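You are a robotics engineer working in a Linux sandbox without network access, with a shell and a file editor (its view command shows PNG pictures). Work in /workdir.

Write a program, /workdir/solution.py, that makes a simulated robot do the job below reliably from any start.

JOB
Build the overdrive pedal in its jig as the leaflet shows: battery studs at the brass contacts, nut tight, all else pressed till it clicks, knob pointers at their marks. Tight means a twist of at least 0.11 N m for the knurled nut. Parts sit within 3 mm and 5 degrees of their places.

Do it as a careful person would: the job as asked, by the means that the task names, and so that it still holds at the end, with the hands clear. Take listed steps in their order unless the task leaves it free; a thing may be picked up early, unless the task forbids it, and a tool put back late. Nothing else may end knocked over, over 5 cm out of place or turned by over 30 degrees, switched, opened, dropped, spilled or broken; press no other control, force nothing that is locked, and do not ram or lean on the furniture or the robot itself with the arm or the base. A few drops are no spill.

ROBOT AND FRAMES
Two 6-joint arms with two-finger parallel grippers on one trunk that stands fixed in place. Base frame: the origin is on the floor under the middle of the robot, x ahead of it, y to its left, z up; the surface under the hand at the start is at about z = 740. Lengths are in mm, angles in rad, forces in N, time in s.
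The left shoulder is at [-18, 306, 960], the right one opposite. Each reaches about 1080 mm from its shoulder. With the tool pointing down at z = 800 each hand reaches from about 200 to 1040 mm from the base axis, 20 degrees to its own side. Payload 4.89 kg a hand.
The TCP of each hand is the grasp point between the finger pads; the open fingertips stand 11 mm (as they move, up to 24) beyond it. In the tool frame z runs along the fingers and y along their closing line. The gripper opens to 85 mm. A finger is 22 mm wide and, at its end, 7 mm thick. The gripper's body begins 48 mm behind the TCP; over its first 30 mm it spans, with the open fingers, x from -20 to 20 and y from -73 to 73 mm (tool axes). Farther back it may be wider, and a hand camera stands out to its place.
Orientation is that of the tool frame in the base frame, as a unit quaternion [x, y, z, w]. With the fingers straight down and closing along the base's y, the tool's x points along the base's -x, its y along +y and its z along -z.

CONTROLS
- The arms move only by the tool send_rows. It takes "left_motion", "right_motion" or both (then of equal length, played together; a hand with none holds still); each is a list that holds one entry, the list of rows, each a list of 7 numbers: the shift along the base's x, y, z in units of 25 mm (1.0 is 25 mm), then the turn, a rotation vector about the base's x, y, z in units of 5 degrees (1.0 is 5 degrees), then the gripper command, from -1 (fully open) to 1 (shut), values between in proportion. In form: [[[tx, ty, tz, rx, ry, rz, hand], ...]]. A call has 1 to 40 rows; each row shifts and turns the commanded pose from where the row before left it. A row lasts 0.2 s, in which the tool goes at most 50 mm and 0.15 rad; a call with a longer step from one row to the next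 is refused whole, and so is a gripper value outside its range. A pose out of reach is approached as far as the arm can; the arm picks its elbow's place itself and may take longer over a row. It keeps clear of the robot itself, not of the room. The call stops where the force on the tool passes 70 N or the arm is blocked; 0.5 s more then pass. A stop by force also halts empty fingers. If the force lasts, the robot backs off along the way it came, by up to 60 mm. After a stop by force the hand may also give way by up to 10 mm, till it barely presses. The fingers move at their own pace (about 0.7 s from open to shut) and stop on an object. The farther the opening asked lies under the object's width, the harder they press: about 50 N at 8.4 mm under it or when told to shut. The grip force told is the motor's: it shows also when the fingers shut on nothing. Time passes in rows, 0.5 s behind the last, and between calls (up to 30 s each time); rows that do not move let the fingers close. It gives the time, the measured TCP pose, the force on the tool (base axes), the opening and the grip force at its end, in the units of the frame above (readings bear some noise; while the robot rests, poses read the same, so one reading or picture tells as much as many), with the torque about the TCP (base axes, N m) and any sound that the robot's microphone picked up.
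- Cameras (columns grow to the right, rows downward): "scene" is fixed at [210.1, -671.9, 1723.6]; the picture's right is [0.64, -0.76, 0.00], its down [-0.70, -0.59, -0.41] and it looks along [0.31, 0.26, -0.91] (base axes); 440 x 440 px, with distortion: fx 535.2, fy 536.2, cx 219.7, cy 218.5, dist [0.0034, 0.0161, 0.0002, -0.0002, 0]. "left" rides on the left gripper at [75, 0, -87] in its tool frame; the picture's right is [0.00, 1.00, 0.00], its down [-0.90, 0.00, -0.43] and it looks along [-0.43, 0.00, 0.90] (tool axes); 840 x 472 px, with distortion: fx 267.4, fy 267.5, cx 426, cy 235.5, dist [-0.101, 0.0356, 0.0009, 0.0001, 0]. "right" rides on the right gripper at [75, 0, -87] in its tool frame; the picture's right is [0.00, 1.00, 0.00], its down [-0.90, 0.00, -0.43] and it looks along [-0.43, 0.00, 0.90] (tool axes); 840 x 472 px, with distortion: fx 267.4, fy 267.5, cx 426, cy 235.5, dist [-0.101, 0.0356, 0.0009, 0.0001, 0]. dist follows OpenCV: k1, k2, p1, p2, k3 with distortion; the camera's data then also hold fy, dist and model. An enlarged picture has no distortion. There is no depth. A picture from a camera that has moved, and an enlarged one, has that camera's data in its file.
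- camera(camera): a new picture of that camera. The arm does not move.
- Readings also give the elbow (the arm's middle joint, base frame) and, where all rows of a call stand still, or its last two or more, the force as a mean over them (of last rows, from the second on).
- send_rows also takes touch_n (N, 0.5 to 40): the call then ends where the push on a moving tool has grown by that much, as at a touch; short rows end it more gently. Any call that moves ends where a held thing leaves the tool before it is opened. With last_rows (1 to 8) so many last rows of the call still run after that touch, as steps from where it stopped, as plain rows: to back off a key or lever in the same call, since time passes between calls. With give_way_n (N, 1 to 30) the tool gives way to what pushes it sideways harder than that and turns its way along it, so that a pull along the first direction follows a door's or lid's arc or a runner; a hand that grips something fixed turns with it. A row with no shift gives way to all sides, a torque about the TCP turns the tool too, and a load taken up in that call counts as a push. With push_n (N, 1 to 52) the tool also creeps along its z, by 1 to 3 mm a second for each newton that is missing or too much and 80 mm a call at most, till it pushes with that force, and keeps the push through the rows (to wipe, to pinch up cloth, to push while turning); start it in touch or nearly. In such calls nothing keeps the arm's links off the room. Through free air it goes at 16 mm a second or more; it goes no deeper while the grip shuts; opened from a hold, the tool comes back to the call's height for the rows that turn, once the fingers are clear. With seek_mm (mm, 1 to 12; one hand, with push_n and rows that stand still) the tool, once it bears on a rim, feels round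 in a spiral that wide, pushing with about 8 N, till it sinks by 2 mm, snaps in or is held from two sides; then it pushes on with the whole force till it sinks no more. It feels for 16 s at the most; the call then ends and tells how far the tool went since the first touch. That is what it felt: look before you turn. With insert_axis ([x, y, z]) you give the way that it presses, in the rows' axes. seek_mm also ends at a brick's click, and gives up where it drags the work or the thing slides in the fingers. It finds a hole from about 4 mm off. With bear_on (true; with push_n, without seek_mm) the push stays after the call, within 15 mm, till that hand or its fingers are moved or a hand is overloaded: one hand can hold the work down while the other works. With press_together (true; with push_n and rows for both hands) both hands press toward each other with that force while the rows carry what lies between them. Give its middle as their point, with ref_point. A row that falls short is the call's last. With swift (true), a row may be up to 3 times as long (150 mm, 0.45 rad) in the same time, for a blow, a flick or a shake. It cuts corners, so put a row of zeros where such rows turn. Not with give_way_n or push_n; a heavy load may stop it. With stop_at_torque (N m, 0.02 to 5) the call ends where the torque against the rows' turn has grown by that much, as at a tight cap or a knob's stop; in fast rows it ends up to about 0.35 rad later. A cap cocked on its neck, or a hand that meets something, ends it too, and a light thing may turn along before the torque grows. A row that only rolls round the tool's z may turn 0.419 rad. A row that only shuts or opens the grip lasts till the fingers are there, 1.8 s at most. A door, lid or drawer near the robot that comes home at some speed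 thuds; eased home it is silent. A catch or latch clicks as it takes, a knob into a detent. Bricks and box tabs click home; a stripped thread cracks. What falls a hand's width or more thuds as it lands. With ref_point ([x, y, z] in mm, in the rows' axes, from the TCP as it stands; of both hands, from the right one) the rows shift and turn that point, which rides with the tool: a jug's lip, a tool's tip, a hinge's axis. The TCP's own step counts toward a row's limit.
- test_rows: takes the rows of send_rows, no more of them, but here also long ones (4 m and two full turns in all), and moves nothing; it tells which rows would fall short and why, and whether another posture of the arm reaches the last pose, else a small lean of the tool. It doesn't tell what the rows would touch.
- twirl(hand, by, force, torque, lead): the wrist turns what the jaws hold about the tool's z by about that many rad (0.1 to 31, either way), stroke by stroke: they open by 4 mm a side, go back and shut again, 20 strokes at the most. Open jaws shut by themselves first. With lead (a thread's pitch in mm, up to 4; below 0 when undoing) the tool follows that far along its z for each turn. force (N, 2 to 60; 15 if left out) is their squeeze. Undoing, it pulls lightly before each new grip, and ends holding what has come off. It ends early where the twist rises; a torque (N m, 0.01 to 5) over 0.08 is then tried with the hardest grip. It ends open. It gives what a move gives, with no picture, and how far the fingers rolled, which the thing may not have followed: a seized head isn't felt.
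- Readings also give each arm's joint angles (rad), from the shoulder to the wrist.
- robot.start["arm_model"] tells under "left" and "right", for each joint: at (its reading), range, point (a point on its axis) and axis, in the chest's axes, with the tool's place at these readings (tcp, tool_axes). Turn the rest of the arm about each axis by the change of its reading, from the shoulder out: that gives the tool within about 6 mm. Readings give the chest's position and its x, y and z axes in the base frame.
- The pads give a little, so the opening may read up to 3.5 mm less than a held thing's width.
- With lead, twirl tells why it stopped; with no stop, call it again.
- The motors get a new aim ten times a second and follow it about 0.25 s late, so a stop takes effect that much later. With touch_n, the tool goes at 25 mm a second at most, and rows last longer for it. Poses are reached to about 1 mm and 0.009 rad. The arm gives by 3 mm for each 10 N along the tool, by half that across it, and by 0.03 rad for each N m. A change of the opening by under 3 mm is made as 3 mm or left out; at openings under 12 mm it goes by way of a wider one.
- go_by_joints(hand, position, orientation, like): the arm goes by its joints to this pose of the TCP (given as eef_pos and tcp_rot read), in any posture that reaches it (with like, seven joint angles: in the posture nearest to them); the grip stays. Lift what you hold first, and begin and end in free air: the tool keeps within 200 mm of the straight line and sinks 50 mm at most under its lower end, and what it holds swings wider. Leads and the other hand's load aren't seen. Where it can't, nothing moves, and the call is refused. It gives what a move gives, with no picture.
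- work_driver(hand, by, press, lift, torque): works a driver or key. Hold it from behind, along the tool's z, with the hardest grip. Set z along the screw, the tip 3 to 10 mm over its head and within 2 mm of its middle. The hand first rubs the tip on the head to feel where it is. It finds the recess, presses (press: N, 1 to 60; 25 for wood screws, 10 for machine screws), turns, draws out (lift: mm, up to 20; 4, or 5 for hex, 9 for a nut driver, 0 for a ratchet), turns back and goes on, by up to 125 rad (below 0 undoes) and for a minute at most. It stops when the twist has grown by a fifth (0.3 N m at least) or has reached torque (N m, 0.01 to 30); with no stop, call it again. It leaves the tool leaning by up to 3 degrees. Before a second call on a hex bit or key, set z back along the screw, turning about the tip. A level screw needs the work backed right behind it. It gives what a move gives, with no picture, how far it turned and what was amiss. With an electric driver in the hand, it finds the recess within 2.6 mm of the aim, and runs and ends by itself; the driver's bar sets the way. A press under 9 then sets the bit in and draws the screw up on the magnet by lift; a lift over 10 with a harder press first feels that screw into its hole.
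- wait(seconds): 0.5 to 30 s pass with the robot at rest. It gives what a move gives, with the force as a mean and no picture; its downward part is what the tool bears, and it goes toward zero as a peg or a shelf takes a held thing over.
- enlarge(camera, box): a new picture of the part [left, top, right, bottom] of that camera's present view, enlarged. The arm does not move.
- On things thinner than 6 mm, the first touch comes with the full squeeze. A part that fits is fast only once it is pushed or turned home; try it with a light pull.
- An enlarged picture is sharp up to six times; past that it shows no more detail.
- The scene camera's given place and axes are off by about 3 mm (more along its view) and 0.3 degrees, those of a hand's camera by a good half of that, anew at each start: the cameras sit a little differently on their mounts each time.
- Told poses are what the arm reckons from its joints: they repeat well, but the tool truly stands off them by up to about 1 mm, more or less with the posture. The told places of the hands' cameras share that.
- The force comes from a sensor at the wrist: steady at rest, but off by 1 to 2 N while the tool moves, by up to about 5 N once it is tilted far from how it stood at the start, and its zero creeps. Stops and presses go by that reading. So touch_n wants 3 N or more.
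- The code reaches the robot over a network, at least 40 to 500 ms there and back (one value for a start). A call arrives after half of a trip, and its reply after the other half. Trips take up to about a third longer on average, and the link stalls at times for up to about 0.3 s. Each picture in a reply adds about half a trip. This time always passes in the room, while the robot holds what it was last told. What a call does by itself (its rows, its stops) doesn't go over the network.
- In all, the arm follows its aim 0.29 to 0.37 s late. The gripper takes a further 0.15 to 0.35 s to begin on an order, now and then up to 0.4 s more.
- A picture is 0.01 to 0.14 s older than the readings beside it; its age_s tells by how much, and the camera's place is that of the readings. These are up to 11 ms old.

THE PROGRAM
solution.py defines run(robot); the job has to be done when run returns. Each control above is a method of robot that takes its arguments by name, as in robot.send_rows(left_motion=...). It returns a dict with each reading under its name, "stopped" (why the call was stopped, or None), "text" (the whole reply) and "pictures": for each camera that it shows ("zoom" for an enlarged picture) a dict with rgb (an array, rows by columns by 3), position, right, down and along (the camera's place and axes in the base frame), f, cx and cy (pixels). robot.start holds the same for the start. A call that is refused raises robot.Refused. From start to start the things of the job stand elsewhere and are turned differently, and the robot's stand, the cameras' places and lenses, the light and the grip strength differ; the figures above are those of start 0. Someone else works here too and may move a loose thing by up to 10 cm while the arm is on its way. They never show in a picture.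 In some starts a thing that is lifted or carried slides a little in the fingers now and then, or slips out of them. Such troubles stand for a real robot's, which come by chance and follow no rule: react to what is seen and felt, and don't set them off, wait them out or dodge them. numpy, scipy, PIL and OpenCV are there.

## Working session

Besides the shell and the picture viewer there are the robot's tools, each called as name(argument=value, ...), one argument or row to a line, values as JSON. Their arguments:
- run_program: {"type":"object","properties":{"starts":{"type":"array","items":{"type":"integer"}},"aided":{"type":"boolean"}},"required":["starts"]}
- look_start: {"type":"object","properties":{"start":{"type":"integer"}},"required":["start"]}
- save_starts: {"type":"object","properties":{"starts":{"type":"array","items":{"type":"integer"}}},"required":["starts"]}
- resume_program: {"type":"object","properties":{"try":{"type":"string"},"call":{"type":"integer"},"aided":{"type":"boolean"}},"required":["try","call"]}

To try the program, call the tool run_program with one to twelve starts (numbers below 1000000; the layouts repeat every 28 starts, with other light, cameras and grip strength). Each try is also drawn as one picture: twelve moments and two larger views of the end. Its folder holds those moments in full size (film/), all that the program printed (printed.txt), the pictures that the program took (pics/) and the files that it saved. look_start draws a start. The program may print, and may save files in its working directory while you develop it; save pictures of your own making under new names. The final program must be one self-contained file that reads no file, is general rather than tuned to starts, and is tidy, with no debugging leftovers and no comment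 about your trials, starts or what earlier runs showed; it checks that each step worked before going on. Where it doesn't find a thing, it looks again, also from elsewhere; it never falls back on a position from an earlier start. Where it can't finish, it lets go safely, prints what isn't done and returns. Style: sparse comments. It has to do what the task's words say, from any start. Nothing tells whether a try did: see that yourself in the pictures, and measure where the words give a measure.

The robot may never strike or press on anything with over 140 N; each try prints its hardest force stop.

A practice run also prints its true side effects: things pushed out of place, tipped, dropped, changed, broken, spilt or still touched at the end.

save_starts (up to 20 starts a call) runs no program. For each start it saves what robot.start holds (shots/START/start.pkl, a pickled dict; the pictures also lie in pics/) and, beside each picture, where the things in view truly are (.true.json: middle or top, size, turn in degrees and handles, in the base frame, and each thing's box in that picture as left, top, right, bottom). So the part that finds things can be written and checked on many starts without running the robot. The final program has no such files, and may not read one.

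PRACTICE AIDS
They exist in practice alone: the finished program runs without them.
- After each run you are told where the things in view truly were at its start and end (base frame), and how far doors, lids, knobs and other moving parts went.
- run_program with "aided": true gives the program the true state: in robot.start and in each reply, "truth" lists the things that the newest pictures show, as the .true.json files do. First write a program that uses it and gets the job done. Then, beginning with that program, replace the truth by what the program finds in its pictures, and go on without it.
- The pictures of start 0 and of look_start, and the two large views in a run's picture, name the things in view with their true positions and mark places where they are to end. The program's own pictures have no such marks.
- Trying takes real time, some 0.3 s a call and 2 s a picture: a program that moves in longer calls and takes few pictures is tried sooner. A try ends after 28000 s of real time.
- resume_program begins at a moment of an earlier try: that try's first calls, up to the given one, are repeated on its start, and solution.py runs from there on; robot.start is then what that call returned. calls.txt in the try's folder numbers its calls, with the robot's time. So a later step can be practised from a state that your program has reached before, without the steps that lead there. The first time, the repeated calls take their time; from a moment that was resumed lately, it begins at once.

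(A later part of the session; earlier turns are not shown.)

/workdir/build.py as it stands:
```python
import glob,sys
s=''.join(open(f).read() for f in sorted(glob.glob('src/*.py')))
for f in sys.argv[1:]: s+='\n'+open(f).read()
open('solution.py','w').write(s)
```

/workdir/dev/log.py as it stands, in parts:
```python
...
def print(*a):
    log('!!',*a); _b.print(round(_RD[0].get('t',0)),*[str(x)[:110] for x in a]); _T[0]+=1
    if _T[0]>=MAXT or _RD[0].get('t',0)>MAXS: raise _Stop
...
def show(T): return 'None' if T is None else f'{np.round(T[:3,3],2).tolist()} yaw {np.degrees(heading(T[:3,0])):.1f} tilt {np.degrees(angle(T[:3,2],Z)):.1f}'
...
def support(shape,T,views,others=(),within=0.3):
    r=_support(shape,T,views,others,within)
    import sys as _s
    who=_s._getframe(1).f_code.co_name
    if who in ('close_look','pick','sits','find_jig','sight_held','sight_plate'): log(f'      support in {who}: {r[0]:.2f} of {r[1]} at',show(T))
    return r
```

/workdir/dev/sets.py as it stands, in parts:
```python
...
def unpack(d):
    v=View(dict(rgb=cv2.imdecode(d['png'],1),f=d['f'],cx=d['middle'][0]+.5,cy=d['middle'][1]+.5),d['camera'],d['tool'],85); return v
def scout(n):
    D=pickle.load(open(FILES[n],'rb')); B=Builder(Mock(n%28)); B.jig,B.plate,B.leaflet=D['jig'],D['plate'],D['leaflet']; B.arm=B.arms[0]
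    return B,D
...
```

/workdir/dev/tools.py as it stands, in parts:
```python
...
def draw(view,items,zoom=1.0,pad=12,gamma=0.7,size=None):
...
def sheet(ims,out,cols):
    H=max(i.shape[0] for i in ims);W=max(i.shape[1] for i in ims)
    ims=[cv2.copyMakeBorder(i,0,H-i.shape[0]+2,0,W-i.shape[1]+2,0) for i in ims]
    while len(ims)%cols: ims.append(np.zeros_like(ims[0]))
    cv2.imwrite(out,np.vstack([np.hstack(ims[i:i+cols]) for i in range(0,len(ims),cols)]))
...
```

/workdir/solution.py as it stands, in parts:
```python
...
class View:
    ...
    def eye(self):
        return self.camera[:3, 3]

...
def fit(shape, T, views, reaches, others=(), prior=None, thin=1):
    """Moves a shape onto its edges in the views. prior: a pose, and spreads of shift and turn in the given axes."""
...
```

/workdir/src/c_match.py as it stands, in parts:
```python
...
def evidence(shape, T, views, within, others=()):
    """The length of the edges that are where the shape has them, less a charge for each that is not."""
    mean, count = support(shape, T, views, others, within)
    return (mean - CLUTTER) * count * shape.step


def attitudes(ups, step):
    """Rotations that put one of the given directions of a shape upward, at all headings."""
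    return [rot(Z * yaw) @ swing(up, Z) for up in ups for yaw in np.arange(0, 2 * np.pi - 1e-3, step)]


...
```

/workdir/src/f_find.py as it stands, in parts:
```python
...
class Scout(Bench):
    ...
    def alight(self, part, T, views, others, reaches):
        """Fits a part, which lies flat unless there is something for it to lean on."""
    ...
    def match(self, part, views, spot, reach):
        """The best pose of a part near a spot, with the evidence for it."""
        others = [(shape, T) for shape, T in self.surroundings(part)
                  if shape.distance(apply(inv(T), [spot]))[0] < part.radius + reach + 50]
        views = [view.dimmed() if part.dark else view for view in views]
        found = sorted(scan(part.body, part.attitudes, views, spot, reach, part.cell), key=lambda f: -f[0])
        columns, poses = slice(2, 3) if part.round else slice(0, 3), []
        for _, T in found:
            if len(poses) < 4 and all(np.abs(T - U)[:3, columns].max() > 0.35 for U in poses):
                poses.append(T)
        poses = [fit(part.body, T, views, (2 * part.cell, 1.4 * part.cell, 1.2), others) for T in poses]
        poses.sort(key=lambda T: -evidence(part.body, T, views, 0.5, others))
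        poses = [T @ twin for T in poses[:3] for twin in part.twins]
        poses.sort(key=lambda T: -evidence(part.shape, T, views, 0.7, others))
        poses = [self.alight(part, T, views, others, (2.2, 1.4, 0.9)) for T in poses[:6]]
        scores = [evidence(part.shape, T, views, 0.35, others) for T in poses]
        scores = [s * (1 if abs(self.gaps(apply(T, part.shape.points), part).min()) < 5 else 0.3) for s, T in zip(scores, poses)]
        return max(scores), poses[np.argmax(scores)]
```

View /workdir/tmp/m.png

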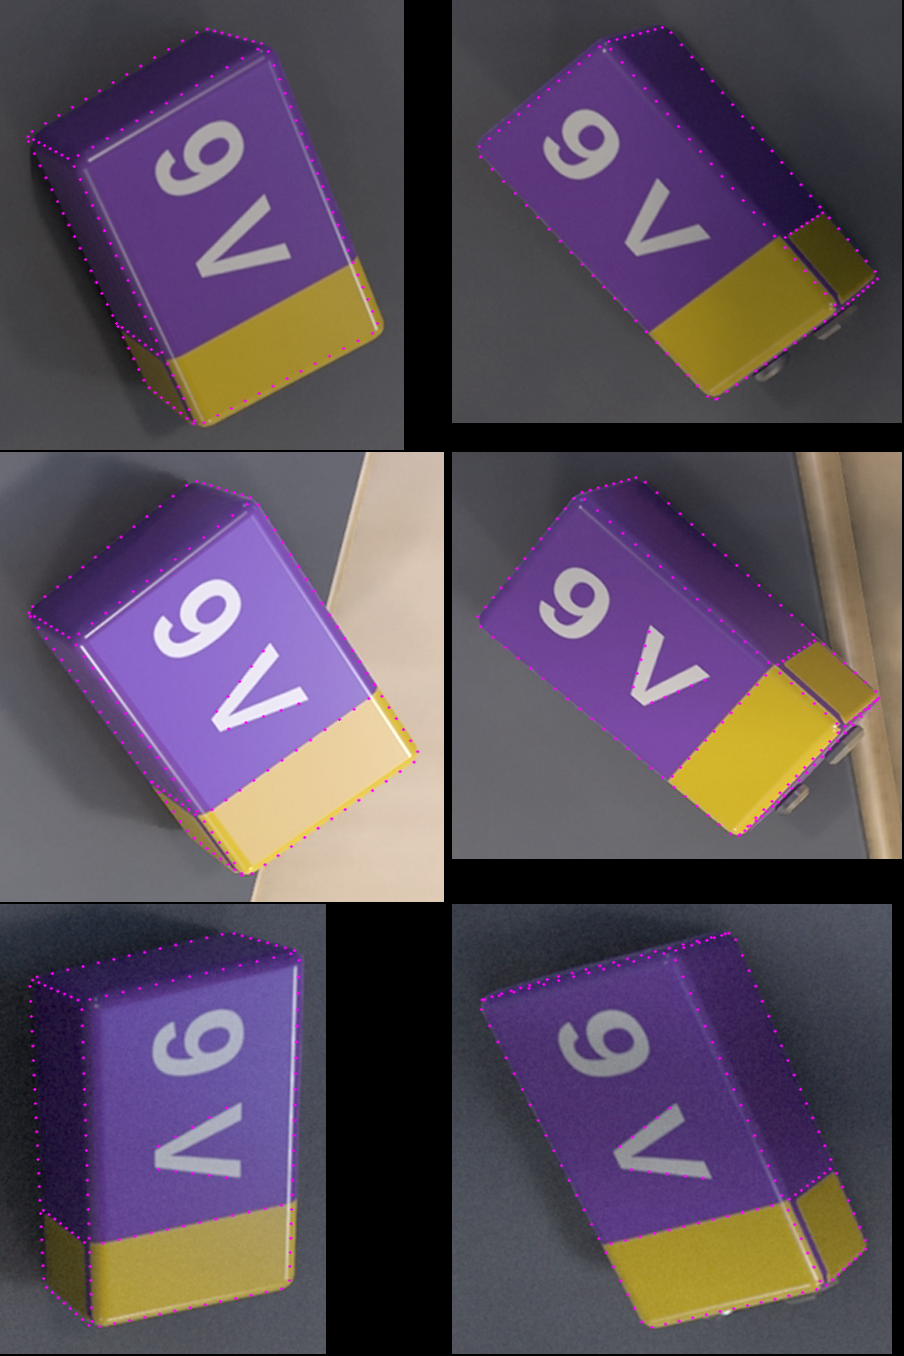

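```bash
cd /workdir && cat > tmp/t39.py <<'E'
from dev.sets import *
ims=[]
for n in (45,):
    B,D=scout(n)
    for p in B.parts: p.pose,p.doubt=D['close'][p.name]['prior'],2.
    p=B.parts[2]; C=D['close'][p.name]; views=[unpack(d) for d in C['views']]
    _,T=B.match(p,views,p.centre,5+p.doubt+p.cell); print(show(T),C['truth'])
    for U in (T,T@p.twins[3]):
        U=B.alight(p,U,views,[],(2.2,1.4,.9)); print(evidence(p.shape,U,views,.35),support(p.shape,U,views,within=.35),show(U))
        ims+=[draw(v,[(p.shape,U)],size=550,pad=20) for v in views]
sheet(ims,'tmp/m.png',2)
E
./py tmp/t39.py
```

```text
[639.57 117.09 767.26] yaw 78.52 tilt 179.97 {'name': 'block battery', 'centre': [640.0, 117.0, 759.0], 'size': [46.0, 26.0, 17.0], 'yaw': 78.0, 'tilt': 0, 'foot_top_z': [751.0, 768.0]}
171.71815176467865 (0.5580278578044855, 254) [639.57 117.1  767.26] yaw 78.52 tilt 179.97
169.84489035744855 (0.5049746482507526, 298) [639.55 117.05 750.89] yaw 78.49 tilt 0.03
```

View /workdir/tmp/m.png

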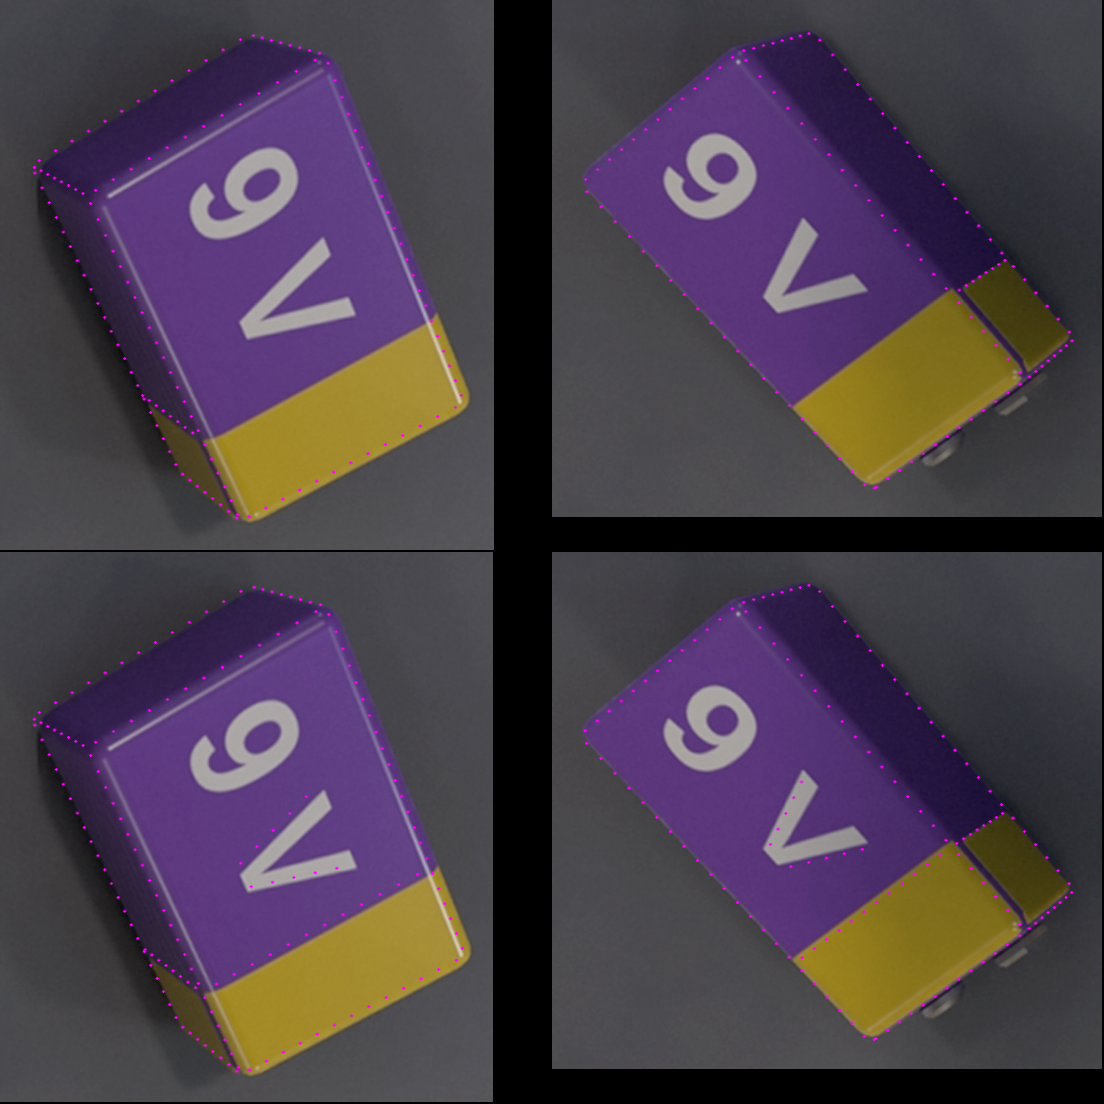

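```bash
cd /workdir && python3 - <<'E'
p='src/c_match.py'; s=open(p).read()
s=s.replace('''def attitudes(ups, step):''','''def eased_evidence(shape, T, views, others):
    """The evidence if the shape may shift a little for each view, as the cameras' places are not quite true."""
    play = T, (0.6, 0.6, 0.3, 0.001, 0.001, 0.001), np.eye(3)
    return sum(evidence(shape, fit(shape, T, [view], (1.2, 0.8), others, play), [view], 0.3, others) for view in views)


def attitudes(ups, step):''')
open(p,'w').write(s)
p='src/f_find.py'; s=open(p).read()
s=s.replace("scores = [evidence(part.shape, T, views, 0.35, others) for T in poses]","scores = [eased_evidence(part.shape, T, views, others) for T in poses]")
open(p,'w').write(s)
E
python3 build.py; cat > tmp/t40.py <<'E'
from dev.sets import *
import solution as S
# margin between the best pose and the best pose with another up direction / heading
for n in [int(a) for a in sys.argv[1:]] or FILES:
    B,D=scout(n); out=[]
    for p in B.parts: p.pose,p.doubt=D['close'][p.name]['prior'],2.
    for p in B.parts:
        C=D['close'][p.name]; views=[unpack(d) for d in C['views']]
        if np.linalg.norm(p.centre-C['truth']['centre'])>8: out.append(p.name+' moved'); continue
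        rec=[]; f=S.eased_evidence
        def g(shape,T,v,o):
            r=f(shape,T,v,o); rec.append((r,T,evidence(shape,T,v,.35,o))); return r
        S.eased_evidence=g; t0=time.process_time()
        sc,T=B.match(p,views,p.centre,5+p.doubt+p.cell); S.eased_evidence=f
        e=err(p,T,C['truth']); bad=e[0]>2.5 or abs(e[1])>4 or abs(e[2])>2.5
        col=slice(2,3) if p.name in('nut','cap','chip') else slice(0,3)
        oth=[r for r in rec if np.abs(r[1]-T)[:3,col].max()>0.3]
        same=[r for r in rec if np.abs(r[1]-T)[:3,col].max()<=0.3]
        m=1-max([r[0] for r in oth],default=0)/sc; m0=1-max([r[2] for r in oth],default=0)/max(r[2] for r in same)
        out.append(f"{p.name[:4]} {100*m:2.0f}/{100*m0:2.0f}"+(f" **{e[0]:.1f},{e[1]:.0f},{e[2]:.1f}**" if bad else ''))
    print(n,' | '.join(out),f'{time.process_time()-t0:.1f}',flush=True)
E
export OMP_NUM_THREADS=1; (./py tmp/t40.py 28 29 30 31 32 33 35 36 37 > tmp/o1.txt 2>&1 &  ./py tmp/t40.py 38 39 40 41 42 43 44 45 46 > tmp/o2.txt 2>&1; wait); cat tmp/o1.txt tmp/o2.txt
```

```text
28 boar 134/133 | chip 47/44 | batt 18/17 | cove 63/61 | nut 36/35 | cap 39/39 | red  100/100 | blue  1/ 3 | yell 100/100 0.8
29 boar 128/122 | chip 43/41 | batt 12/19 | cove 64/63 | nut 38/38 | cap 40/40 | red  100/100 | blue 100/100 | yell 27/28 0.8
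30 boar 146/138 | chip 59/52 | batt 26/17 | cove 73/70 | nut 42/41 | cap 43/55 | red  100/100 | blue 100/100 | yell 30/32 0.8
31 boar 100/100 | chip 47/49 | batt 27/27 | cove 69/68 | nut 41/38 | cap 44/46 | red  100/100 | blue 32/32 | yell 26/24 0.8
32 boar 149/141 | chip 51/51 | batt 23/22 | cove 64/62 | nut 40/40 | cap 44/46 | red  25/26 | blue  1/ 0 | yell 100/100 0.9
33 boar 127/127 | chip 44/45 | batt 20/20 | cove 71/61 | nut 45/36 | cap 37/40 | red  29/30 | blue 100/100 | yell 100/100 0.9
35 boar 123/119 | chip 49/46 | batt 17/18 | cove 59/58 | nut 35/35 | cap 41/43 | red  100/100 | blue 100/100 | yell 100/100 0.9
36 boar 149/150 | chip 50/53 | batt 23/22 | cove 60/56 | nut 38/37 | cap 63/51 | red  100/100 | blue 100/100 | yell 100/100 0.8
37 boar 136/129 | chip 48/50 | batt 15/16 | cove 72/57 | nut 22/20 | cap 41/46 | red  28/28 | blue 100/100 | yell 100/100 0.8
38 boar 135/131 | chip 51/48 | batt 28/25 | cove 66/64 | nut 41/41 | cap 46/46 | red  100/100 | blue 100/100 | yell 100/100 0.7
39 boar 130/122 | chip 44/42 | batt 27/16 | cove 64/63 | nut 38/37 | cap 26/48 | red  100/100 | blue 100/100 | yell 100/100 0.8
40 boar 119/117 | chip 50/48 | batt 21/20 | cove 52/52 | nut 22/20 | cap 43/45 | red  100/100 | blue 100/100 | yell 100/100 0.8
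41 boar 132/126 | chip 44/46 | batt 24/23 | cove 63/61 | nut 36/36 | cap 44/46 | red  29/29 | blue 100/100 | yell 100/100 0.8
42 boar 119/117 | chip 44/44 | batt 19/20 | cove 59/58 | nut 36/35 | cap 37/37 | red  27/28 | blue 100/100 | yell 15/15 0.8
43 boar 100/100 | chip 48/46 | batt 10/12 | cove 59/57 | nut 38/39 | cap 41/41 | red  31/30 | blue 100/100 | yell 100/100 0.9
44 boar 114/108 | chip 33/56 | batt 25/27 | cove 68/64 | nut 34/35 | cap 38/42 | red  33/33 | blue 100/100 | yell 100/100 0.9
45 boar 125/122 | chip 47/45 | batt 26/-1 | cove 59/58 | nut 36/36 | cap 41/41 | red  100/100 | blue 100/100 | yell 100/100 0.8
46 boar 130/126 | chip 48/48 | batt 20/14 | cove 60/61 | nut 35/35 | cap 44/45 | red  100/100 | blue 100/100 | yell 26/25 0.8
```

```bash
cd /workdir; python3 build.py dev/log.py && export OMP_NUM_THREADS=1; (timeout 500 ./py dev/flow.py 1 4 > tmp/o1.txt 2>&1 & timeout 500 ./py dev/flow.py 13 11 > tmp/o2.txt 2>&1; wait); tail -n 12 tmp/o1.txt tmp/o2.txt | cut -c1-200
```

```text
==> tmp/o1.txt <==
438 the pedal is built
layout 1 cpu 14
615 the pedal is built
layout 4 cpu 26

==> tmp/o2.txt <==
486 the pedal is built
layout 13 cpu 20
576 the pedal is built
layout 11 cpu 22
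```

run_program(
  starts=[56,58,59,60,61,62,63,64,65,67,68,69],
  aided=true,
)

```text
start 56: the program ran to its end; ended at 719 s after 413 calls; force stops 0; side effects: none; picture: runs/020_start56/film.png
truly, at the start (base frame, mm): block battery middle [463.0, -104.0, 759.0], turned -81.0 degrees; circuit board middle [387.0, -255.0, 772.0], turned -102.0 degrees; amplifier chip middle [387.0, -319.0, 755.0], turned -177.0 degrees; pedal cover middle [391.0, -409.0, 765.0], turned -165.0 degrees; knurled nut middle [469.0, -572.0, 755.0], turned -180.0 degrees; foot switch cap middle [597.0, -733.0, 757.0], turned 104.0 degrees; red knob middle [566.0, -641.0, 759.0], turned 105.0 degrees; yellow knob middle [533.0, -724.0, 759.0], turned -20.0 degrees; blue knob middle [643.0, -629.0, 748.0], turned 94.0 degrees; pedal base plate middle [516.0, -421.0, 760.0], turned -90.0 degrees; pedal kit board middle [496.0, -421.0, 749.0], turned -90.0 degrees; yellow kids t-shirt middle [712.0, 27.0, 767.0], its own corners (two of the hem, then the upper outer ends) [[643.0, 43.0, 741.0], [778.0, 137.0, 747.0], [788.0, 1.0, 742.0], [710.0, 14.0, 741.0]], the middle of its top edge [774.0, -1.0, 746.0], 20% lying open; pedal leaflet middle [784.0, -488.0, 873.0], turned -95.0 degrees
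truly, at the end (base frame, mm): block battery middle [474.0, -421.0, 764.0], turned -90.0 degrees; circuit board middle [532.0, -420.0, 785.0], turned -90.0 degrees; amplifier chip middle [519.0, -421.0, 773.0], turned 90.0 degrees; pedal cover middle [517.0, -420.0, 770.0], turned -90.0 degrees; knurled nut middle [500.0, -421.0, 789.0], turned -162.0 degrees; foot switch cap middle [500.0, -421.0, 804.0], turned 125.0 degrees; red knob middle [563.0, -405.0, 794.0], turned -89.0 degrees; yellow knob middle [537.0, -420.0, 794.0], turned -90.0 degrees; blue knob middle [563.0, -435.0, 794.0], turned -88.0 degrees; pedal base plate middle [517.0, -420.0, 760.0], turned -90.0 degrees; pedal kit board middle [497.0, -421.0, 749.0], turned -90.0 degrees; pedal leaflet middle [784.0, -488.0, 873.0], turned -95.0 degrees
122 chip: a move ended early: stopped in row 10 (right hand): the force on the tool changed by as much as was aske
719 the pedal is built

start 58: the program ran to its end; ended at 612 s after 375 calls; force stops 0; side effects: none; picture: runs/020_start58/film.png
truly, at the start (base frame, mm): block battery middle [467.0, -225.0, 759.0], turned 95.0 degrees; circuit board middle [543.0, -288.0, 779.0], turned 143.0 degrees; amplifier chip middle [548.0, -372.0, 755.0], turned -163.0 degrees; pedal cover middle [411.0, -467.0, 763.0], turned -164.0 degrees; knurled nut middle [429.0, -646.0, 755.0], turned -170.0 degrees; foot switch cap middle [634.0, -723.0, 757.0], turned -39.0 degrees; red knob middle [503.0, -522.0, 759.0], turned -65.0 degrees; yellow knob middle [556.0, -691.0, 759.0], turned -130.0 degrees; blue knob middle [578.0, -544.0, 759.0], turned -161.0 degrees; pedal base plate middle [566.0, -421.0, 760.0], turned -90.0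 degrees; pedal kit board middle [546.0, -421.0, 749.0], turned -90.0 degrees; yellow kids t-shirt middle [762.0, 27.0, 767.0], its own corners (two of the hem, then the upper outer ends) [[693.0, 43.0, 741.0], [828.0, 137.0, 747.0], [838.0, 1.0, 742.0], [760.0, 14.0, 741.0]], the middle of its top edge [824.0, -1.0, 746.0], 20% lying open
truly, at the end (base frame, mm): block battery middle [523.0, -420.0, 764.0], turned -90.0 degrees; circuit board middle [581.0, -421.0, 785.0], turned -90.0 degrees; amplifier chip middle [568.0, -421.0, 773.0], turned -90.0 degrees; pedal cover middle [567.0, -421.0, 770.0], turned -90.0 degrees; knurled nut middle [549.0, -420.0, 789.0], turned -130.0 degrees; foot switch cap middle [549.0, -420.0, 804.0], turned -16.0 degrees; red knob middle [613.0, -406.0, 794.0], turned -89.0 degrees; yellow knob middle [587.0, -421.0, 794.0], turned -89.0 degrees; blue knob middle [613.0, -436.0, 794.0], turned -91.0 degrees; pedal base plate middle [567.0, -421.0, 760.0], turned -90.0 degrees; pedal kit board middle [546.0, -421.0, 749.0], turned -90.0 degrees; pedal leaflet middle [849.0, -377.0, 873.0], turned -72.0 degrees
66 board: it has slipped in the fingers
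612 the pedal is built

start 59: the program ran to its end; ended at 634 s after 414 calls; force stops 0; side effects: none; picture: runs/020_start59/film.png
truly, at the start (base frame, mm): block battery middle [509.0, -133.0, 759.0], turned 28.0 degrees; circuit board middle [362.0, -219.0, 770.0], turned -97.0 degrees; amplifier chip middle [574.0, -512.0, 755.0], turned 23.0 degrees; pedal cover middle [384.0, -445.0, 765.0], turned -17.0 degrees; knurled nut middle [392.0, -565.0, 755.0], turned -70.0 degrees; foot switch cap middle [476.0, -765.0, 746.0], turned -87.0 degrees; red knob middle [468.0, -606.0, 759.0], turned 123.0 degrees; yellow knob middle [469.0, -703.0, 759.0], turned 35.0 degrees; blue knob middle [524.0, -558.0, 759.0], turned -140.0 degrees; yellow kids t-shirt middle [712.0, 27.0, 767.0], its own corners (two of the hem, then the upper outer ends) [[643.0, 43.0, 741.0], [778.0, 137.0, 747.0], [788.0, 1.0, 742.0], [710.0, 14.0, 741.0]], the middle of its top edge [774.0, -1.0, 746.0], 20% lying open
truly, at the end (base frame, mm): block battery middle [473.0, -420.0, 764.0], turned -90.0 degrees; circuit board middle [531.0, -420.0, 785.0], turned -90.0 degrees; amplifier chip middle [518.0, -420.0, 773.0], turned 90.0 degrees; pedal cover middle [517.0, -420.0, 770.0], turned -90.0 degrees; knurled nut middle [499.0, -420.0, 789.0], turned -43.0 degrees; foot switch cap middle [499.0, -420.0, 804.0], turned -72.0 degrees; red knob middle [563.0, -405.0, 794.0], turned -91.0 degrees; yellow knob middle [537.0, -420.0, 794.0], turned -90.0 degrees; blue knob middle [563.0, -435.0, 794.0], turned -90.0 degrees; pedal base plate middle [517.0, -420.0, 760.0], turned -90.0 degrees; pedal kit board middle [496.0, -421.0, 749.0], turned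 -90.0 degrees; pedal leaflet middle [791.0, -548.0, 873.0], turned -103.0 degrees
175 battery: it does not go down to its seat
634 the pedal is built

start 60: the program ran to its end; ended at 714 s after 460 calls; force stops 0; side effects: none; picture: runs/020_start60/film.png
truly, at the start (base frame, mm): block battery middle [508.0, 136.0, 759.0], turned -70.0 degrees; circuit board middle [697.0, 101.0, 778.0], turned -7.0 degrees; amplifier chip middle [683.0, -213.0, 744.0], turned -52.0 degrees; pedal cover middle [864.0, -120.0, 765.0], turned -49.0 degrees; knurled nut middle [761.0, -184.0, 755.0], turned -136.0 degrees; foot switch cap middle [998.0, -234.0, 757.0], turned -104.0 degrees; red knob middle [909.0, -219.0, 759.0], turned -88.0 degrees; yellow knob middle [956.0, -222.0, 759.0], turned 163.0 degrees; blue knob middle [1000.0, -70.0, 748.0], turned 141.0 degrees; yellow kids t-shirt middle [591.0, 417.0, 767.0], its own corners (two of the hem, then the upper outer ends) [[531.0, 379.0, 741.0], [559.0, 541.0, 747.0], [663.0, 452.0, 742.0], [599.0, 406.0, 741.0]], the middle of its top edge [654.0, 441.0, 746.0], 20% lying open; pedal base plate middle [769.0, -39.0, 760.0], turned -45.0 degrees; pedal kit board middle [754.0, -53.0, 749.0], turned -45.0 degrees
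truly, at the end (base frame, mm): block battery middle [738.0, -69.0, 764.0], turned -45.0 degrees; circuit board middle [779.0, -28.0, 785.0], turned -45.0 degrees; amplifier chip middle [770.0, -37.0, 773.0], turned -45.0 degrees; pedal cover middle [769.0, -38.0, 770.0], turned -45.0 degrees; knurled nut middle [756.0, -51.0, 789.0], turned -121.0 degrees; foot switch cap middle [756.0, -51.0, 804.0], turned -89.0 degrees; red knob middle [790.0, 5.0, 794.0], turned -45.0 degrees; yellow knob middle [783.0, -24.0, 794.0], turned -27.0 degrees; blue knob middle [812.0, -16.0, 794.0], turned -45.0 degrees; pedal base plate middle [769.0, -38.0, 760.0], turned -45.0 degrees; pedal kit board middle [755.0, -53.0, 749.0], turned -45.0 degrees; pedal leaflet middle [947.0, 169.0, 873.0], turned -39.0 degrees
714 the pedal is built

start 61: the program ran to its end; ended at 750 s after 432 calls; force stops 0; side effects: none; picture: runs/020_start61/film.png
truly, at the start (base frame, mm): block battery middle [453.0, -137.0, 757.0], turned -107.0 degrees; circuit board middle [381.0, -226.0, 772.0], turned 28.0 degrees; amplifier chip middle [452.0, -662.0, 755.0], turned 45.0 degrees; pedal cover middle [597.0, -616.0, 765.0], turned 146.0 degrees; knurled nut middle [368.0, -662.0, 752.0], turned 24.0 degrees; foot switch cap middle [445.0, -771.0, 757.0], turned 8.0 degrees; red knob middle [486.0, -624.0, 759.0], turned 83.0 degrees; yellow knob middle [494.0, -723.0, 759.0], turned 47.0 degrees; blue knob middle [512.0, -584.0, 759.0], turned -132.0 degrees; pedal base plate middle [516.0, -471.0, 760.0], turned -90.0 degrees; pedal kit board middle [496.0, -471.0, 749.0], turned -90.0 degrees; yellow kids t-shirt middle [712.0, -23.0, 767.0], its own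 corners (two of the hem, then the upper outer ends) [[643.0, -7.0, 741.0], [778.0, 87.0, 747.0], [788.0, -49.0, 742.0], [710.0, -36.0, 741.0]], the middle of its top edge [774.0, -51.0, 746.0], 20% lying open; pedal leaflet middle [819.0, -496.0, 873.0], turned -76.0 degrees
truly, at the end (base frame, mm): block battery middle [474.0, -471.0, 764.0], turned -90.0 degrees; circuit board middle [532.0, -471.0, 785.0], turned -90.0 degrees; amplifier chip middle [519.0, -471.0, 773.0], turned 89.0 degrees; pedal cover middle [517.0, -471.0, 770.0], turned -90.0 degrees; knurled nut middle [500.0, -471.0, 789.0], turned -172.0 degrees; foot switch cap middle [500.0, -471.0, 804.0], turned 32.0 degrees; red knob middle [563.0, -456.0, 794.0], turned -90.0 degrees; yellow knob middle [537.0, -471.0, 794.0], turned -90.0 degrees; blue knob middle [563.0, -486.0, 794.0], turned -91.0 degrees; pedal base plate middle [517.0, -471.0, 760.0], turned -90.0 degrees; pedal kit board middle [497.0, -471.0, 749.0], turned -90.0 degrees; pedal leaflet middle [819.0, -496.0, 873.0], turned -76.0 degrees
286 nut: the grasp missed
750 the pedal is built

start 62: the program ran to its end; ended at 608 s after 366 calls; force stops 0; side effects: none; picture: runs/020_start62/film.png
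truly, at the start (base frame, mm): block battery middle [573.0, -249.0, 759.0], turned 28.0 degrees; circuit board middle [468.0, -273.0, 772.0], turned -12.0 degrees; amplifier chip middle [365.0, -330.0, 744.0], turned -86.0 degrees; pedal cover middle [526.0, -546.0, 765.0], turned -94.0 degrees; knurled nut middle [415.0, -562.0, 755.0], turned 140.0 degrees; foot switch cap middle [519.0, -760.0, 750.0], turned -165.0 degrees; red knob middle [506.0, -631.0, 759.0], turned -62.0 degrees; yellow knob middle [575.0, -690.0, 759.0], turned -12.0 degrees; blue knob middle [592.0, -604.0, 759.0], turned -21.0 degrees; pedal base plate middle [516.0, -421.0, 760.0], turned -90.0 degrees; pedal kit board middle [496.0, -421.0, 749.0], turned -90.0 degrees; yellow kids t-shirt middle [712.0, 27.0, 767.0], its own corners (two of the hem, then the upper outer ends) [[643.0, 43.0, 741.0], [778.0, 137.0, 747.0], [788.0, 1.0, 742.0], [710.0, 14.0, 741.0]], the middle of its top edge [774.0, -1.0, 746.0], 20% lying open
truly, at the end (base frame, mm): block battery middle [474.0, -420.0, 764.0], turned -90.0 degrees; circuit board middle [532.0, -421.0, 785.0], turned -90.0 degrees; amplifier chip middle [519.0, -421.0, 773.0], turned 89.0 degrees; pedal cover middle [517.0, -420.0, 770.0], turned -90.0 degrees; knurled nut middle [500.0, -421.0, 789.0], turned 168.0 degrees; foot switch cap middle [502.0, -497.0, 757.0], turned -164.0 degrees; red knob middle [507.0, -631.0, 759.0], turned -62.0 degrees; yellow knob middle [576.0, -690.0, 759.0], turned -12.0 degrees; blue knob middle [593.0, -604.0, 759.0], turned -21.0 degrees; pedal base plate middle [517.0, -420.0, 760.0], turned -90.0 degrees; pedal kit board middle [497.0, -421.0, 749.0], turned -90.0 degrees; pedal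 leaflet middle [799.0, -423.0, 873.0], turned -99.0 degrees
52 board: it is no longer where it was seen
150 chip: the fingers met something
316 cover: lifting ended early: stopped in row 4 (right hand): the held thing left the tool; the commanded pose is
607 cap: a move ended early: stopped in row 9 (right hand): the held thing left the tool; the commanded pose is no

start 63: the program ran to its end; ended at 366 s after 262 calls; force stops 0; side effects: none; picture: runs/020_start63/film.png
truly, at the start (base frame, mm): block battery middle [444.0, -220.0, 759.0], turned 81.0 degrees; circuit board middle [348.0, -330.0, 772.0], turned 1.0 degrees; amplifier chip middle [517.0, -401.0, 755.0], turned -166.0 degrees; pedal cover middle [493.0, -637.0, 765.0], turned -67.0 degrees; knurled nut middle [358.0, -694.0, 755.0], turned -84.0 degrees; foot switch cap middle [544.0, -773.0, 757.0], turned -83.0 degrees; red knob middle [484.0, -738.0, 759.0], turned 178.0 degrees; yellow knob middle [460.0, -810.0, 759.0], turned 61.0 degrees; blue knob middle [552.0, -731.0, 759.0], turned -125.0 degrees; pedal base plate middle [466.0, -521.0, 760.0], turned -90.0 degrees; pedal kit board middle [446.0, -521.0, 749.0], turned -90.0 degrees; yellow kids t-shirt middle [662.0, -73.0, 767.0], its own corners (two of the hem, then the upper outer ends) [[593.0, -57.0, 741.0], [728.0, 37.0, 747.0], [739.0, -99.0, 742.0], [660.0, -86.0, 741.0]], the middle of its top edge [724.0, -101.0, 746.0], 20% lying open; pedal leaflet middle [753.0, -534.0, 873.0], turned -82.0 degrees
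truly, at the end (base frame, mm): block battery middle [444.0, -220.0, 759.0], turned 81.0 degrees; circuit board middle [481.0, -521.0, 785.0], turned -90.0 degrees; amplifier chip middle [517.0, -401.0, 755.0], turned -166.0 degrees; pedal cover middle [493.0, -637.0, 765.0], turned -67.0 degrees; knurled nut middle [358.0, -694.0, 755.0], turned -84.0 degrees; foot switch cap middle [544.0, -773.0, 757.0], turned -83.0 degrees; red knob middle [484.0, -738.0, 759.0], turned 178.0 degrees; yellow knob middle [460.0, -810.0, 759.0], turned 61.0 degrees; blue knob middle [552.0, -731.0, 759.0], turned -125.0 degrees; pedal base plate middle [466.0, -521.0, 760.0], turned -90.0 degrees; pedal kit board middle [446.0, -521.0, 749.0], turned -90.0 degrees; pedal leaflet middle [753.0, -534.0, 873.0], turned -82.0 degrees
58 board: a move ended early: stopped in row 8 (right hand): the held thing left the tool; the commanded pose is 
218 chip: it is no longer where it was seen
336 chip: it is no longer where it was seen
366 chip: it is no longer where it was seen

start 64: the program ran to its end; ended at 679 s after 414 calls; force stops 0; side effects: none; picture: runs/020_start64/film.png
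truly, at the start (base frame, mm): block battery middle [534.0, -264.0, 759.0], turned 81.0 degrees; circuit board middle [475.0, -393.0, 777.0], turned -154.0 degrees; amplifier chip middle [455.0, -570.0, 755.0], turned 155.0 degrees; pedal cover middle [535.0, -646.0, 765.0], turned -98.0 degrees; knurled nut middle [415.0, -675.0, 755.0], turned -33.0 degrees; foot switch cap middle [463.0, -879.0, 746.0], turned -128.0 degrees; red knob middle [547.0, -717.0, 759.0], turned 94.0 degrees; yellow knob middle [519.0, -834.0, 759.0], turned -53.0 degrees; blue knob middle [599.0, -758.0, 759.0], turned -112.0 degrees; yellow kids t-shirt middle [712.0, -73.0, 767.0], its own corners (two of the hem, then the upper outer ends) [[643.0, -57.0, 741.0], [778.0, 37.0, 747.0], [789.0, -99.0, 742.0], [710.0, -86.0, 741.0]], the middle of its top edge [774.0, -101.0, 746.0], 20% lying open
truly, at the end (base frame, mm): block battery middle [472.0, -521.0, 764.0], turned -89.0 degrees; circuit board middle [531.0, -521.0, 785.0], turned -89.0 degrees; amplifier chip middle [518.0, -521.0, 773.0], turned -90.0 degrees; pedal cover middle [516.0, -521.0, 770.0], turned -90.0 degrees; knurled nut middle [499.0, -522.0, 789.0], turned -8.0 degrees; foot switch cap middle [499.0, -522.0, 804.0], turned -149.0 degrees; red knob middle [562.0, -506.0, 794.0], turned -91.0 degrees; yellow knob middle [536.0, -521.0, 794.0], turned -90.0 degrees; blue knob middle [563.0, -536.0, 794.0], turned -90.0 degrees; pedal base plate middle [516.0, -521.0, 760.0], turned -90.0 degrees; pedal kit board middle [496.0, -521.0, 749.0], turned -90.0 degrees; pedal leaflet middle [791.0, -494.0, 873.0], turned -76.0 degrees
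117 chip: a move ended early: stopped in row 10 (right hand): the force on the tool changed by as much as was aske
679 the pedal is built

start 65: the program ran to its end; ended at 689 s after 415 calls; force stops 0; side effects: none; picture: runs/020_start65/film.png
truly, at the start (base frame, mm): block battery middle [422.0, -210.0, 759.0], turned 123.0 degrees; circuit board middle [369.0, -287.0, 772.0], turned -76.0 degrees; amplifier chip middle [503.0, -423.0, 755.0], turned -80.0 degrees; pedal cover middle [430.0, -628.0, 765.0], turned 77.0 degrees; knurled nut middle [346.0, -750.0, 744.0], turned -81.0 degrees; foot switch cap middle [578.0, -864.0, 746.0], turned 117.0 degrees; red knob middle [536.0, -656.0, 759.0], turned -128.0 degrees; yellow knob middle [550.0, -797.0, 759.0], turned 80.0 degrees; blue knob middle [584.0, -638.0, 759.0], turned 36.0 degrees; yellow kids t-shirt middle [712.0, -73.0, 767.0], its own corners (two of the hem, then the upper outer ends) [[643.0, -57.0, 741.0], [778.0, 37.0, 747.0], [789.0, -99.0, 742.0], [710.0, -86.0, 741.0]], the middle of its top edge [774.0, -101.0, 746.0], 20% lying open; pedal kit board middle [496.0, -521.0, 749.0], turned -90.0 degrees; pedal base plate middle [516.0, -521.0, 760.0], turned -90.0 degrees
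truly, at the end (base frame, mm): block battery middle [471.0, -521.0, 764.0], turned -90.0 degrees; circuit board middle [530.0, -521.0, 785.0], turned -90.0 degrees; amplifier chip middle [517.0, -521.0, 773.0], turned -90.0 degrees; pedal cover middle [516.0, -521.0, 770.0], turned -91.0 degrees; knurled nut middle [498.0, -521.0, 789.0], turned -157.0 degrees; foot switch cap middle [498.0, -521.0, 804.0], turned 115.0 degrees; red knob middle [562.0, -506.0, 794.0], turned -91.0 degrees; yellow knob middle [536.0, -521.0, 794.0], turned -95.0 degrees; blue knob middle [562.0, -536.0, 794.0], turned -92.0 degrees; pedal base plate middle [516.0, -521.0, 760.0], turned -90.0 degrees; pedal kit board middle [496.0, -521.0, 749.0], turned -90.0 degrees; pedal leaflet middle [772.0, -441.0, 873.0], turned -81.0 degrees
689 the pedal is built

start 67: the program ran to its end; ended at 694 s after 438 calls; force stops 0; side effects: none; picture: runs/020_start67/film.png
truly, at the start (base frame, mm): block battery middle [568.0, 293.0, 759.0], turned -95.0 degrees; circuit board middle [510.0, 149.0, 771.0], turned -81.0 degrees; amplifier chip middle [620.0, 78.0, 755.0], turned 9.0 degrees; pedal cover middle [882.0, 57.0, 765.0], turned 50.0 degrees; knurled nut middle [867.0, -72.0, 755.0], turned 40.0 degrees; foot switch cap middle [839.0, -206.0, 746.0], turned -151.0 degrees; red knob middle [845.0, 11.0, 759.0], turned 26.0 degrees; yellow knob middle [937.0, -107.0, 759.0], turned -172.0 degrees; blue knob middle [977.0, -28.0, 759.0], turned 19.0 degrees; pedal base plate middle [769.0, 103.0, 760.0], turned -45.0 degrees; pedal kit board middle [754.0, 88.0, 749.0], turned -45.0 degrees; yellow kids t-shirt middle [591.0, 558.0, 767.0], its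 own corners (two of the hem, then the upper outer ends) [[531.0, 520.0, 741.0], [559.0, 682.0, 747.0], [663.0, 593.0, 742.0], [599.0, 547.0, 741.0]], the middle of its top edge [654.0, 582.0, 746.0], 20% lying open
truly, at the end (base frame, mm): block battery middle [738.0, 72.0, 764.0], turned -46.0 degrees; circuit board middle [779.0, 113.0, 785.0], turned -46.0 degrees; amplifier chip middle [770.0, 104.0, 773.0], turned -46.0 degrees; pedal cover middle [769.0, 103.0, 770.0], turned -45.0 degrees; knurled nut middle [756.0, 91.0, 789.0], turned 47.0 degrees; foot switch cap middle [756.0, 91.0, 804.0], turned -172.0 degrees; red knob middle [791.0, 146.0, 794.0], turned -47.0 degrees; yellow knob middle [783.0, 117.0, 794.0], turned -45.0 degrees; blue knob middle [812.0, 124.0, 794.0], turned -44.0 degrees; pedal base plate middle [769.0, 103.0, 760.0], turned -45.0 degrees; pedal kit board middle [755.0, 88.0, 749.0], turned -45.0 degrees; pedal leaflet middle [1010.0, 264.0, 873.0], turned -38.0 degrees
694 the pedal is built

start 68: the program ran to its end; ended at 901 s after 490 calls; force stops 0; side effects: od level is still touched; picture: runs/020_start68/film.png
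truly, at the start (base frame, mm): block battery middle [359.0, 290.0, 759.0], turned 42.0 degrees; circuit board middle [336.0, 193.0, 772.0], turned 85.0 degrees; amplifier chip middle [308.0, 12.0, 744.0], turned -179.0 degrees; pedal cover middle [580.0, -106.0, 762.0], turned -2.0 degrees; knurled nut middle [309.0, -175.0, 752.0], turned -87.0 degrees; foot switch cap middle [585.0, -295.0, 746.0], turned 162.0 degrees; red knob middle [413.0, -231.0, 759.0], turned 163.0 degrees; yellow knob middle [465.0, -324.0, 759.0], turned -117.0 degrees; blue knob middle [505.0, -257.0, 759.0], turned 53.0 degrees; pedal leaflet middle [736.0, -24.0, 873.0], turned -94.0 degrees; pedal base plate middle [466.0, -21.0, 760.0], turned -90.0 degrees; yellow kids t-shirt middle [662.0, 427.0, 767.0], its own corners (two of the hem, then the upper outer ends) [[593.0, 443.0, 741.0], [728.0, 537.0, 747.0], [738.0, 401.0, 742.0], [660.0, 414.0, 741.0]], the middle of its top edge [724.0, 399.0, 746.0], 20% lying open; pedal kit board middle [446.0, -21.0, 749.0], turned -90.0 degrees
truly, at the end (base frame, mm): block battery middle [424.0, -20.0, 764.0], turned -90.0 degrees; circuit board middle [481.0, -20.0, 785.0], turned -90.0 degrees; amplifier chip middle [468.0, -20.0, 773.0], turned -90.0 degrees; pedal cover middle [467.0, -20.0, 770.0], turned -90.0 degrees; knurled nut middle [449.0, -20.0, 789.0], turned -153.0 degrees; foot switch cap middle [449.0, -20.0, 805.0], turned 165.0 degrees; red knob middle [513.0, -5.0, 794.0], turned -89.0 degrees; yellow knob middle [465.0, -324.0, 759.0], turned -117.0 degrees; blue knob middle [512.0, -37.0, 830.0], turned -90.0 degrees; pedal base plate middle [467.0, -20.0, 760.0], turned -90.0 degrees; pedal kit board middle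 [446.0, -21.0, 749.0], turned -90.0 degrees; pedal leaflet middle [736.0, -24.0, 873.0], turned -94.0 degrees
261 battery: a move ended early: stopped in row 17 (right hand): the held thing left the tool; the commanded pose 
336 battery: it has slipped in the fingers
388 battery: the grasp missed
900 out of time

start 69: the program ran to its end; ended at 716 s after 387 calls; force stops 0; side effects: none; picture: runs/020_start69/film.png
truly, at the start (base frame, mm): block battery middle [559.0, 28.0, 759.0], turned -13.0 degrees; circuit board middle [683.0, 59.0, 779.0], turned -45.0 degrees; amplifier chip middle [665.0, -117.0, 755.0], turned 24.0 degrees; pedal cover middle [774.0, -163.0, 765.0], turned 155.0 degrees; knurled nut middle [863.0, -273.0, 755.0], turned -175.0 degrees; foot switch cap middle [1028.0, -219.0, 757.0], turned 68.0 degrees; red knob middle [866.0, -86.0, 759.0], turned 66.0 degrees; yellow knob middle [924.0, -254.0, 759.0], turned 52.0 degrees; blue knob middle [991.0, -123.0, 759.0], turned 137.0 degrees; pedal base plate middle [769.0, -39.0, 760.0], turned -45.0 degrees; pedal kit board middle [754.0, -53.0, 749.0], turned -45.0 degrees; yellow kids t-shirt middle [591.0, 417.0, 767.0], its own corners (two of the hem, then the upper outer ends) [[531.0, 379.0, 741.0], [559.0, 541.0, 747.0], [663.0, 452.0, 742.0], [599.0, 406.0, 741.0]], the middle of its top edge [654.0, 441.0, 746.0], 20% lying open; pedal leaflet middle [968.0, 141.0, 873.0], turned -35.0 degrees
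truly, at the end (base frame, mm): block battery middle [739.0, -69.0, 764.0], turned -45.0 degrees; circuit board middle [780.0, -28.0, 785.0], turned -44.0 degrees; amplifier chip middle [771.0, -38.0, 773.0], turned -44.0 degrees; pedal cover middle [769.0, -39.0, 770.0], turned -45.0 degrees; knurled nut middle [757.0, -51.0, 789.0], turned -167.0 degrees; foot switch cap middle [757.0, -51.0, 804.0], turned 71.0 degrees; red knob middle [791.0, 5.0, 794.0], turned -46.0 degrees; yellow knob middle [784.0, -24.0, 794.0], turned -45.0 degrees; blue knob middle [812.0, -16.0, 794.0], turned -46.0 degrees; pedal base plate middle [769.0, -39.0, 760.0], turned -45.0 degrees; pedal kit board middle [755.0, -53.0, 749.0], turned -45.0 degrees; pedal leaflet middle [968.0, 141.0, 873.0], turned -35.0 degrees
716 the pedal is built
```

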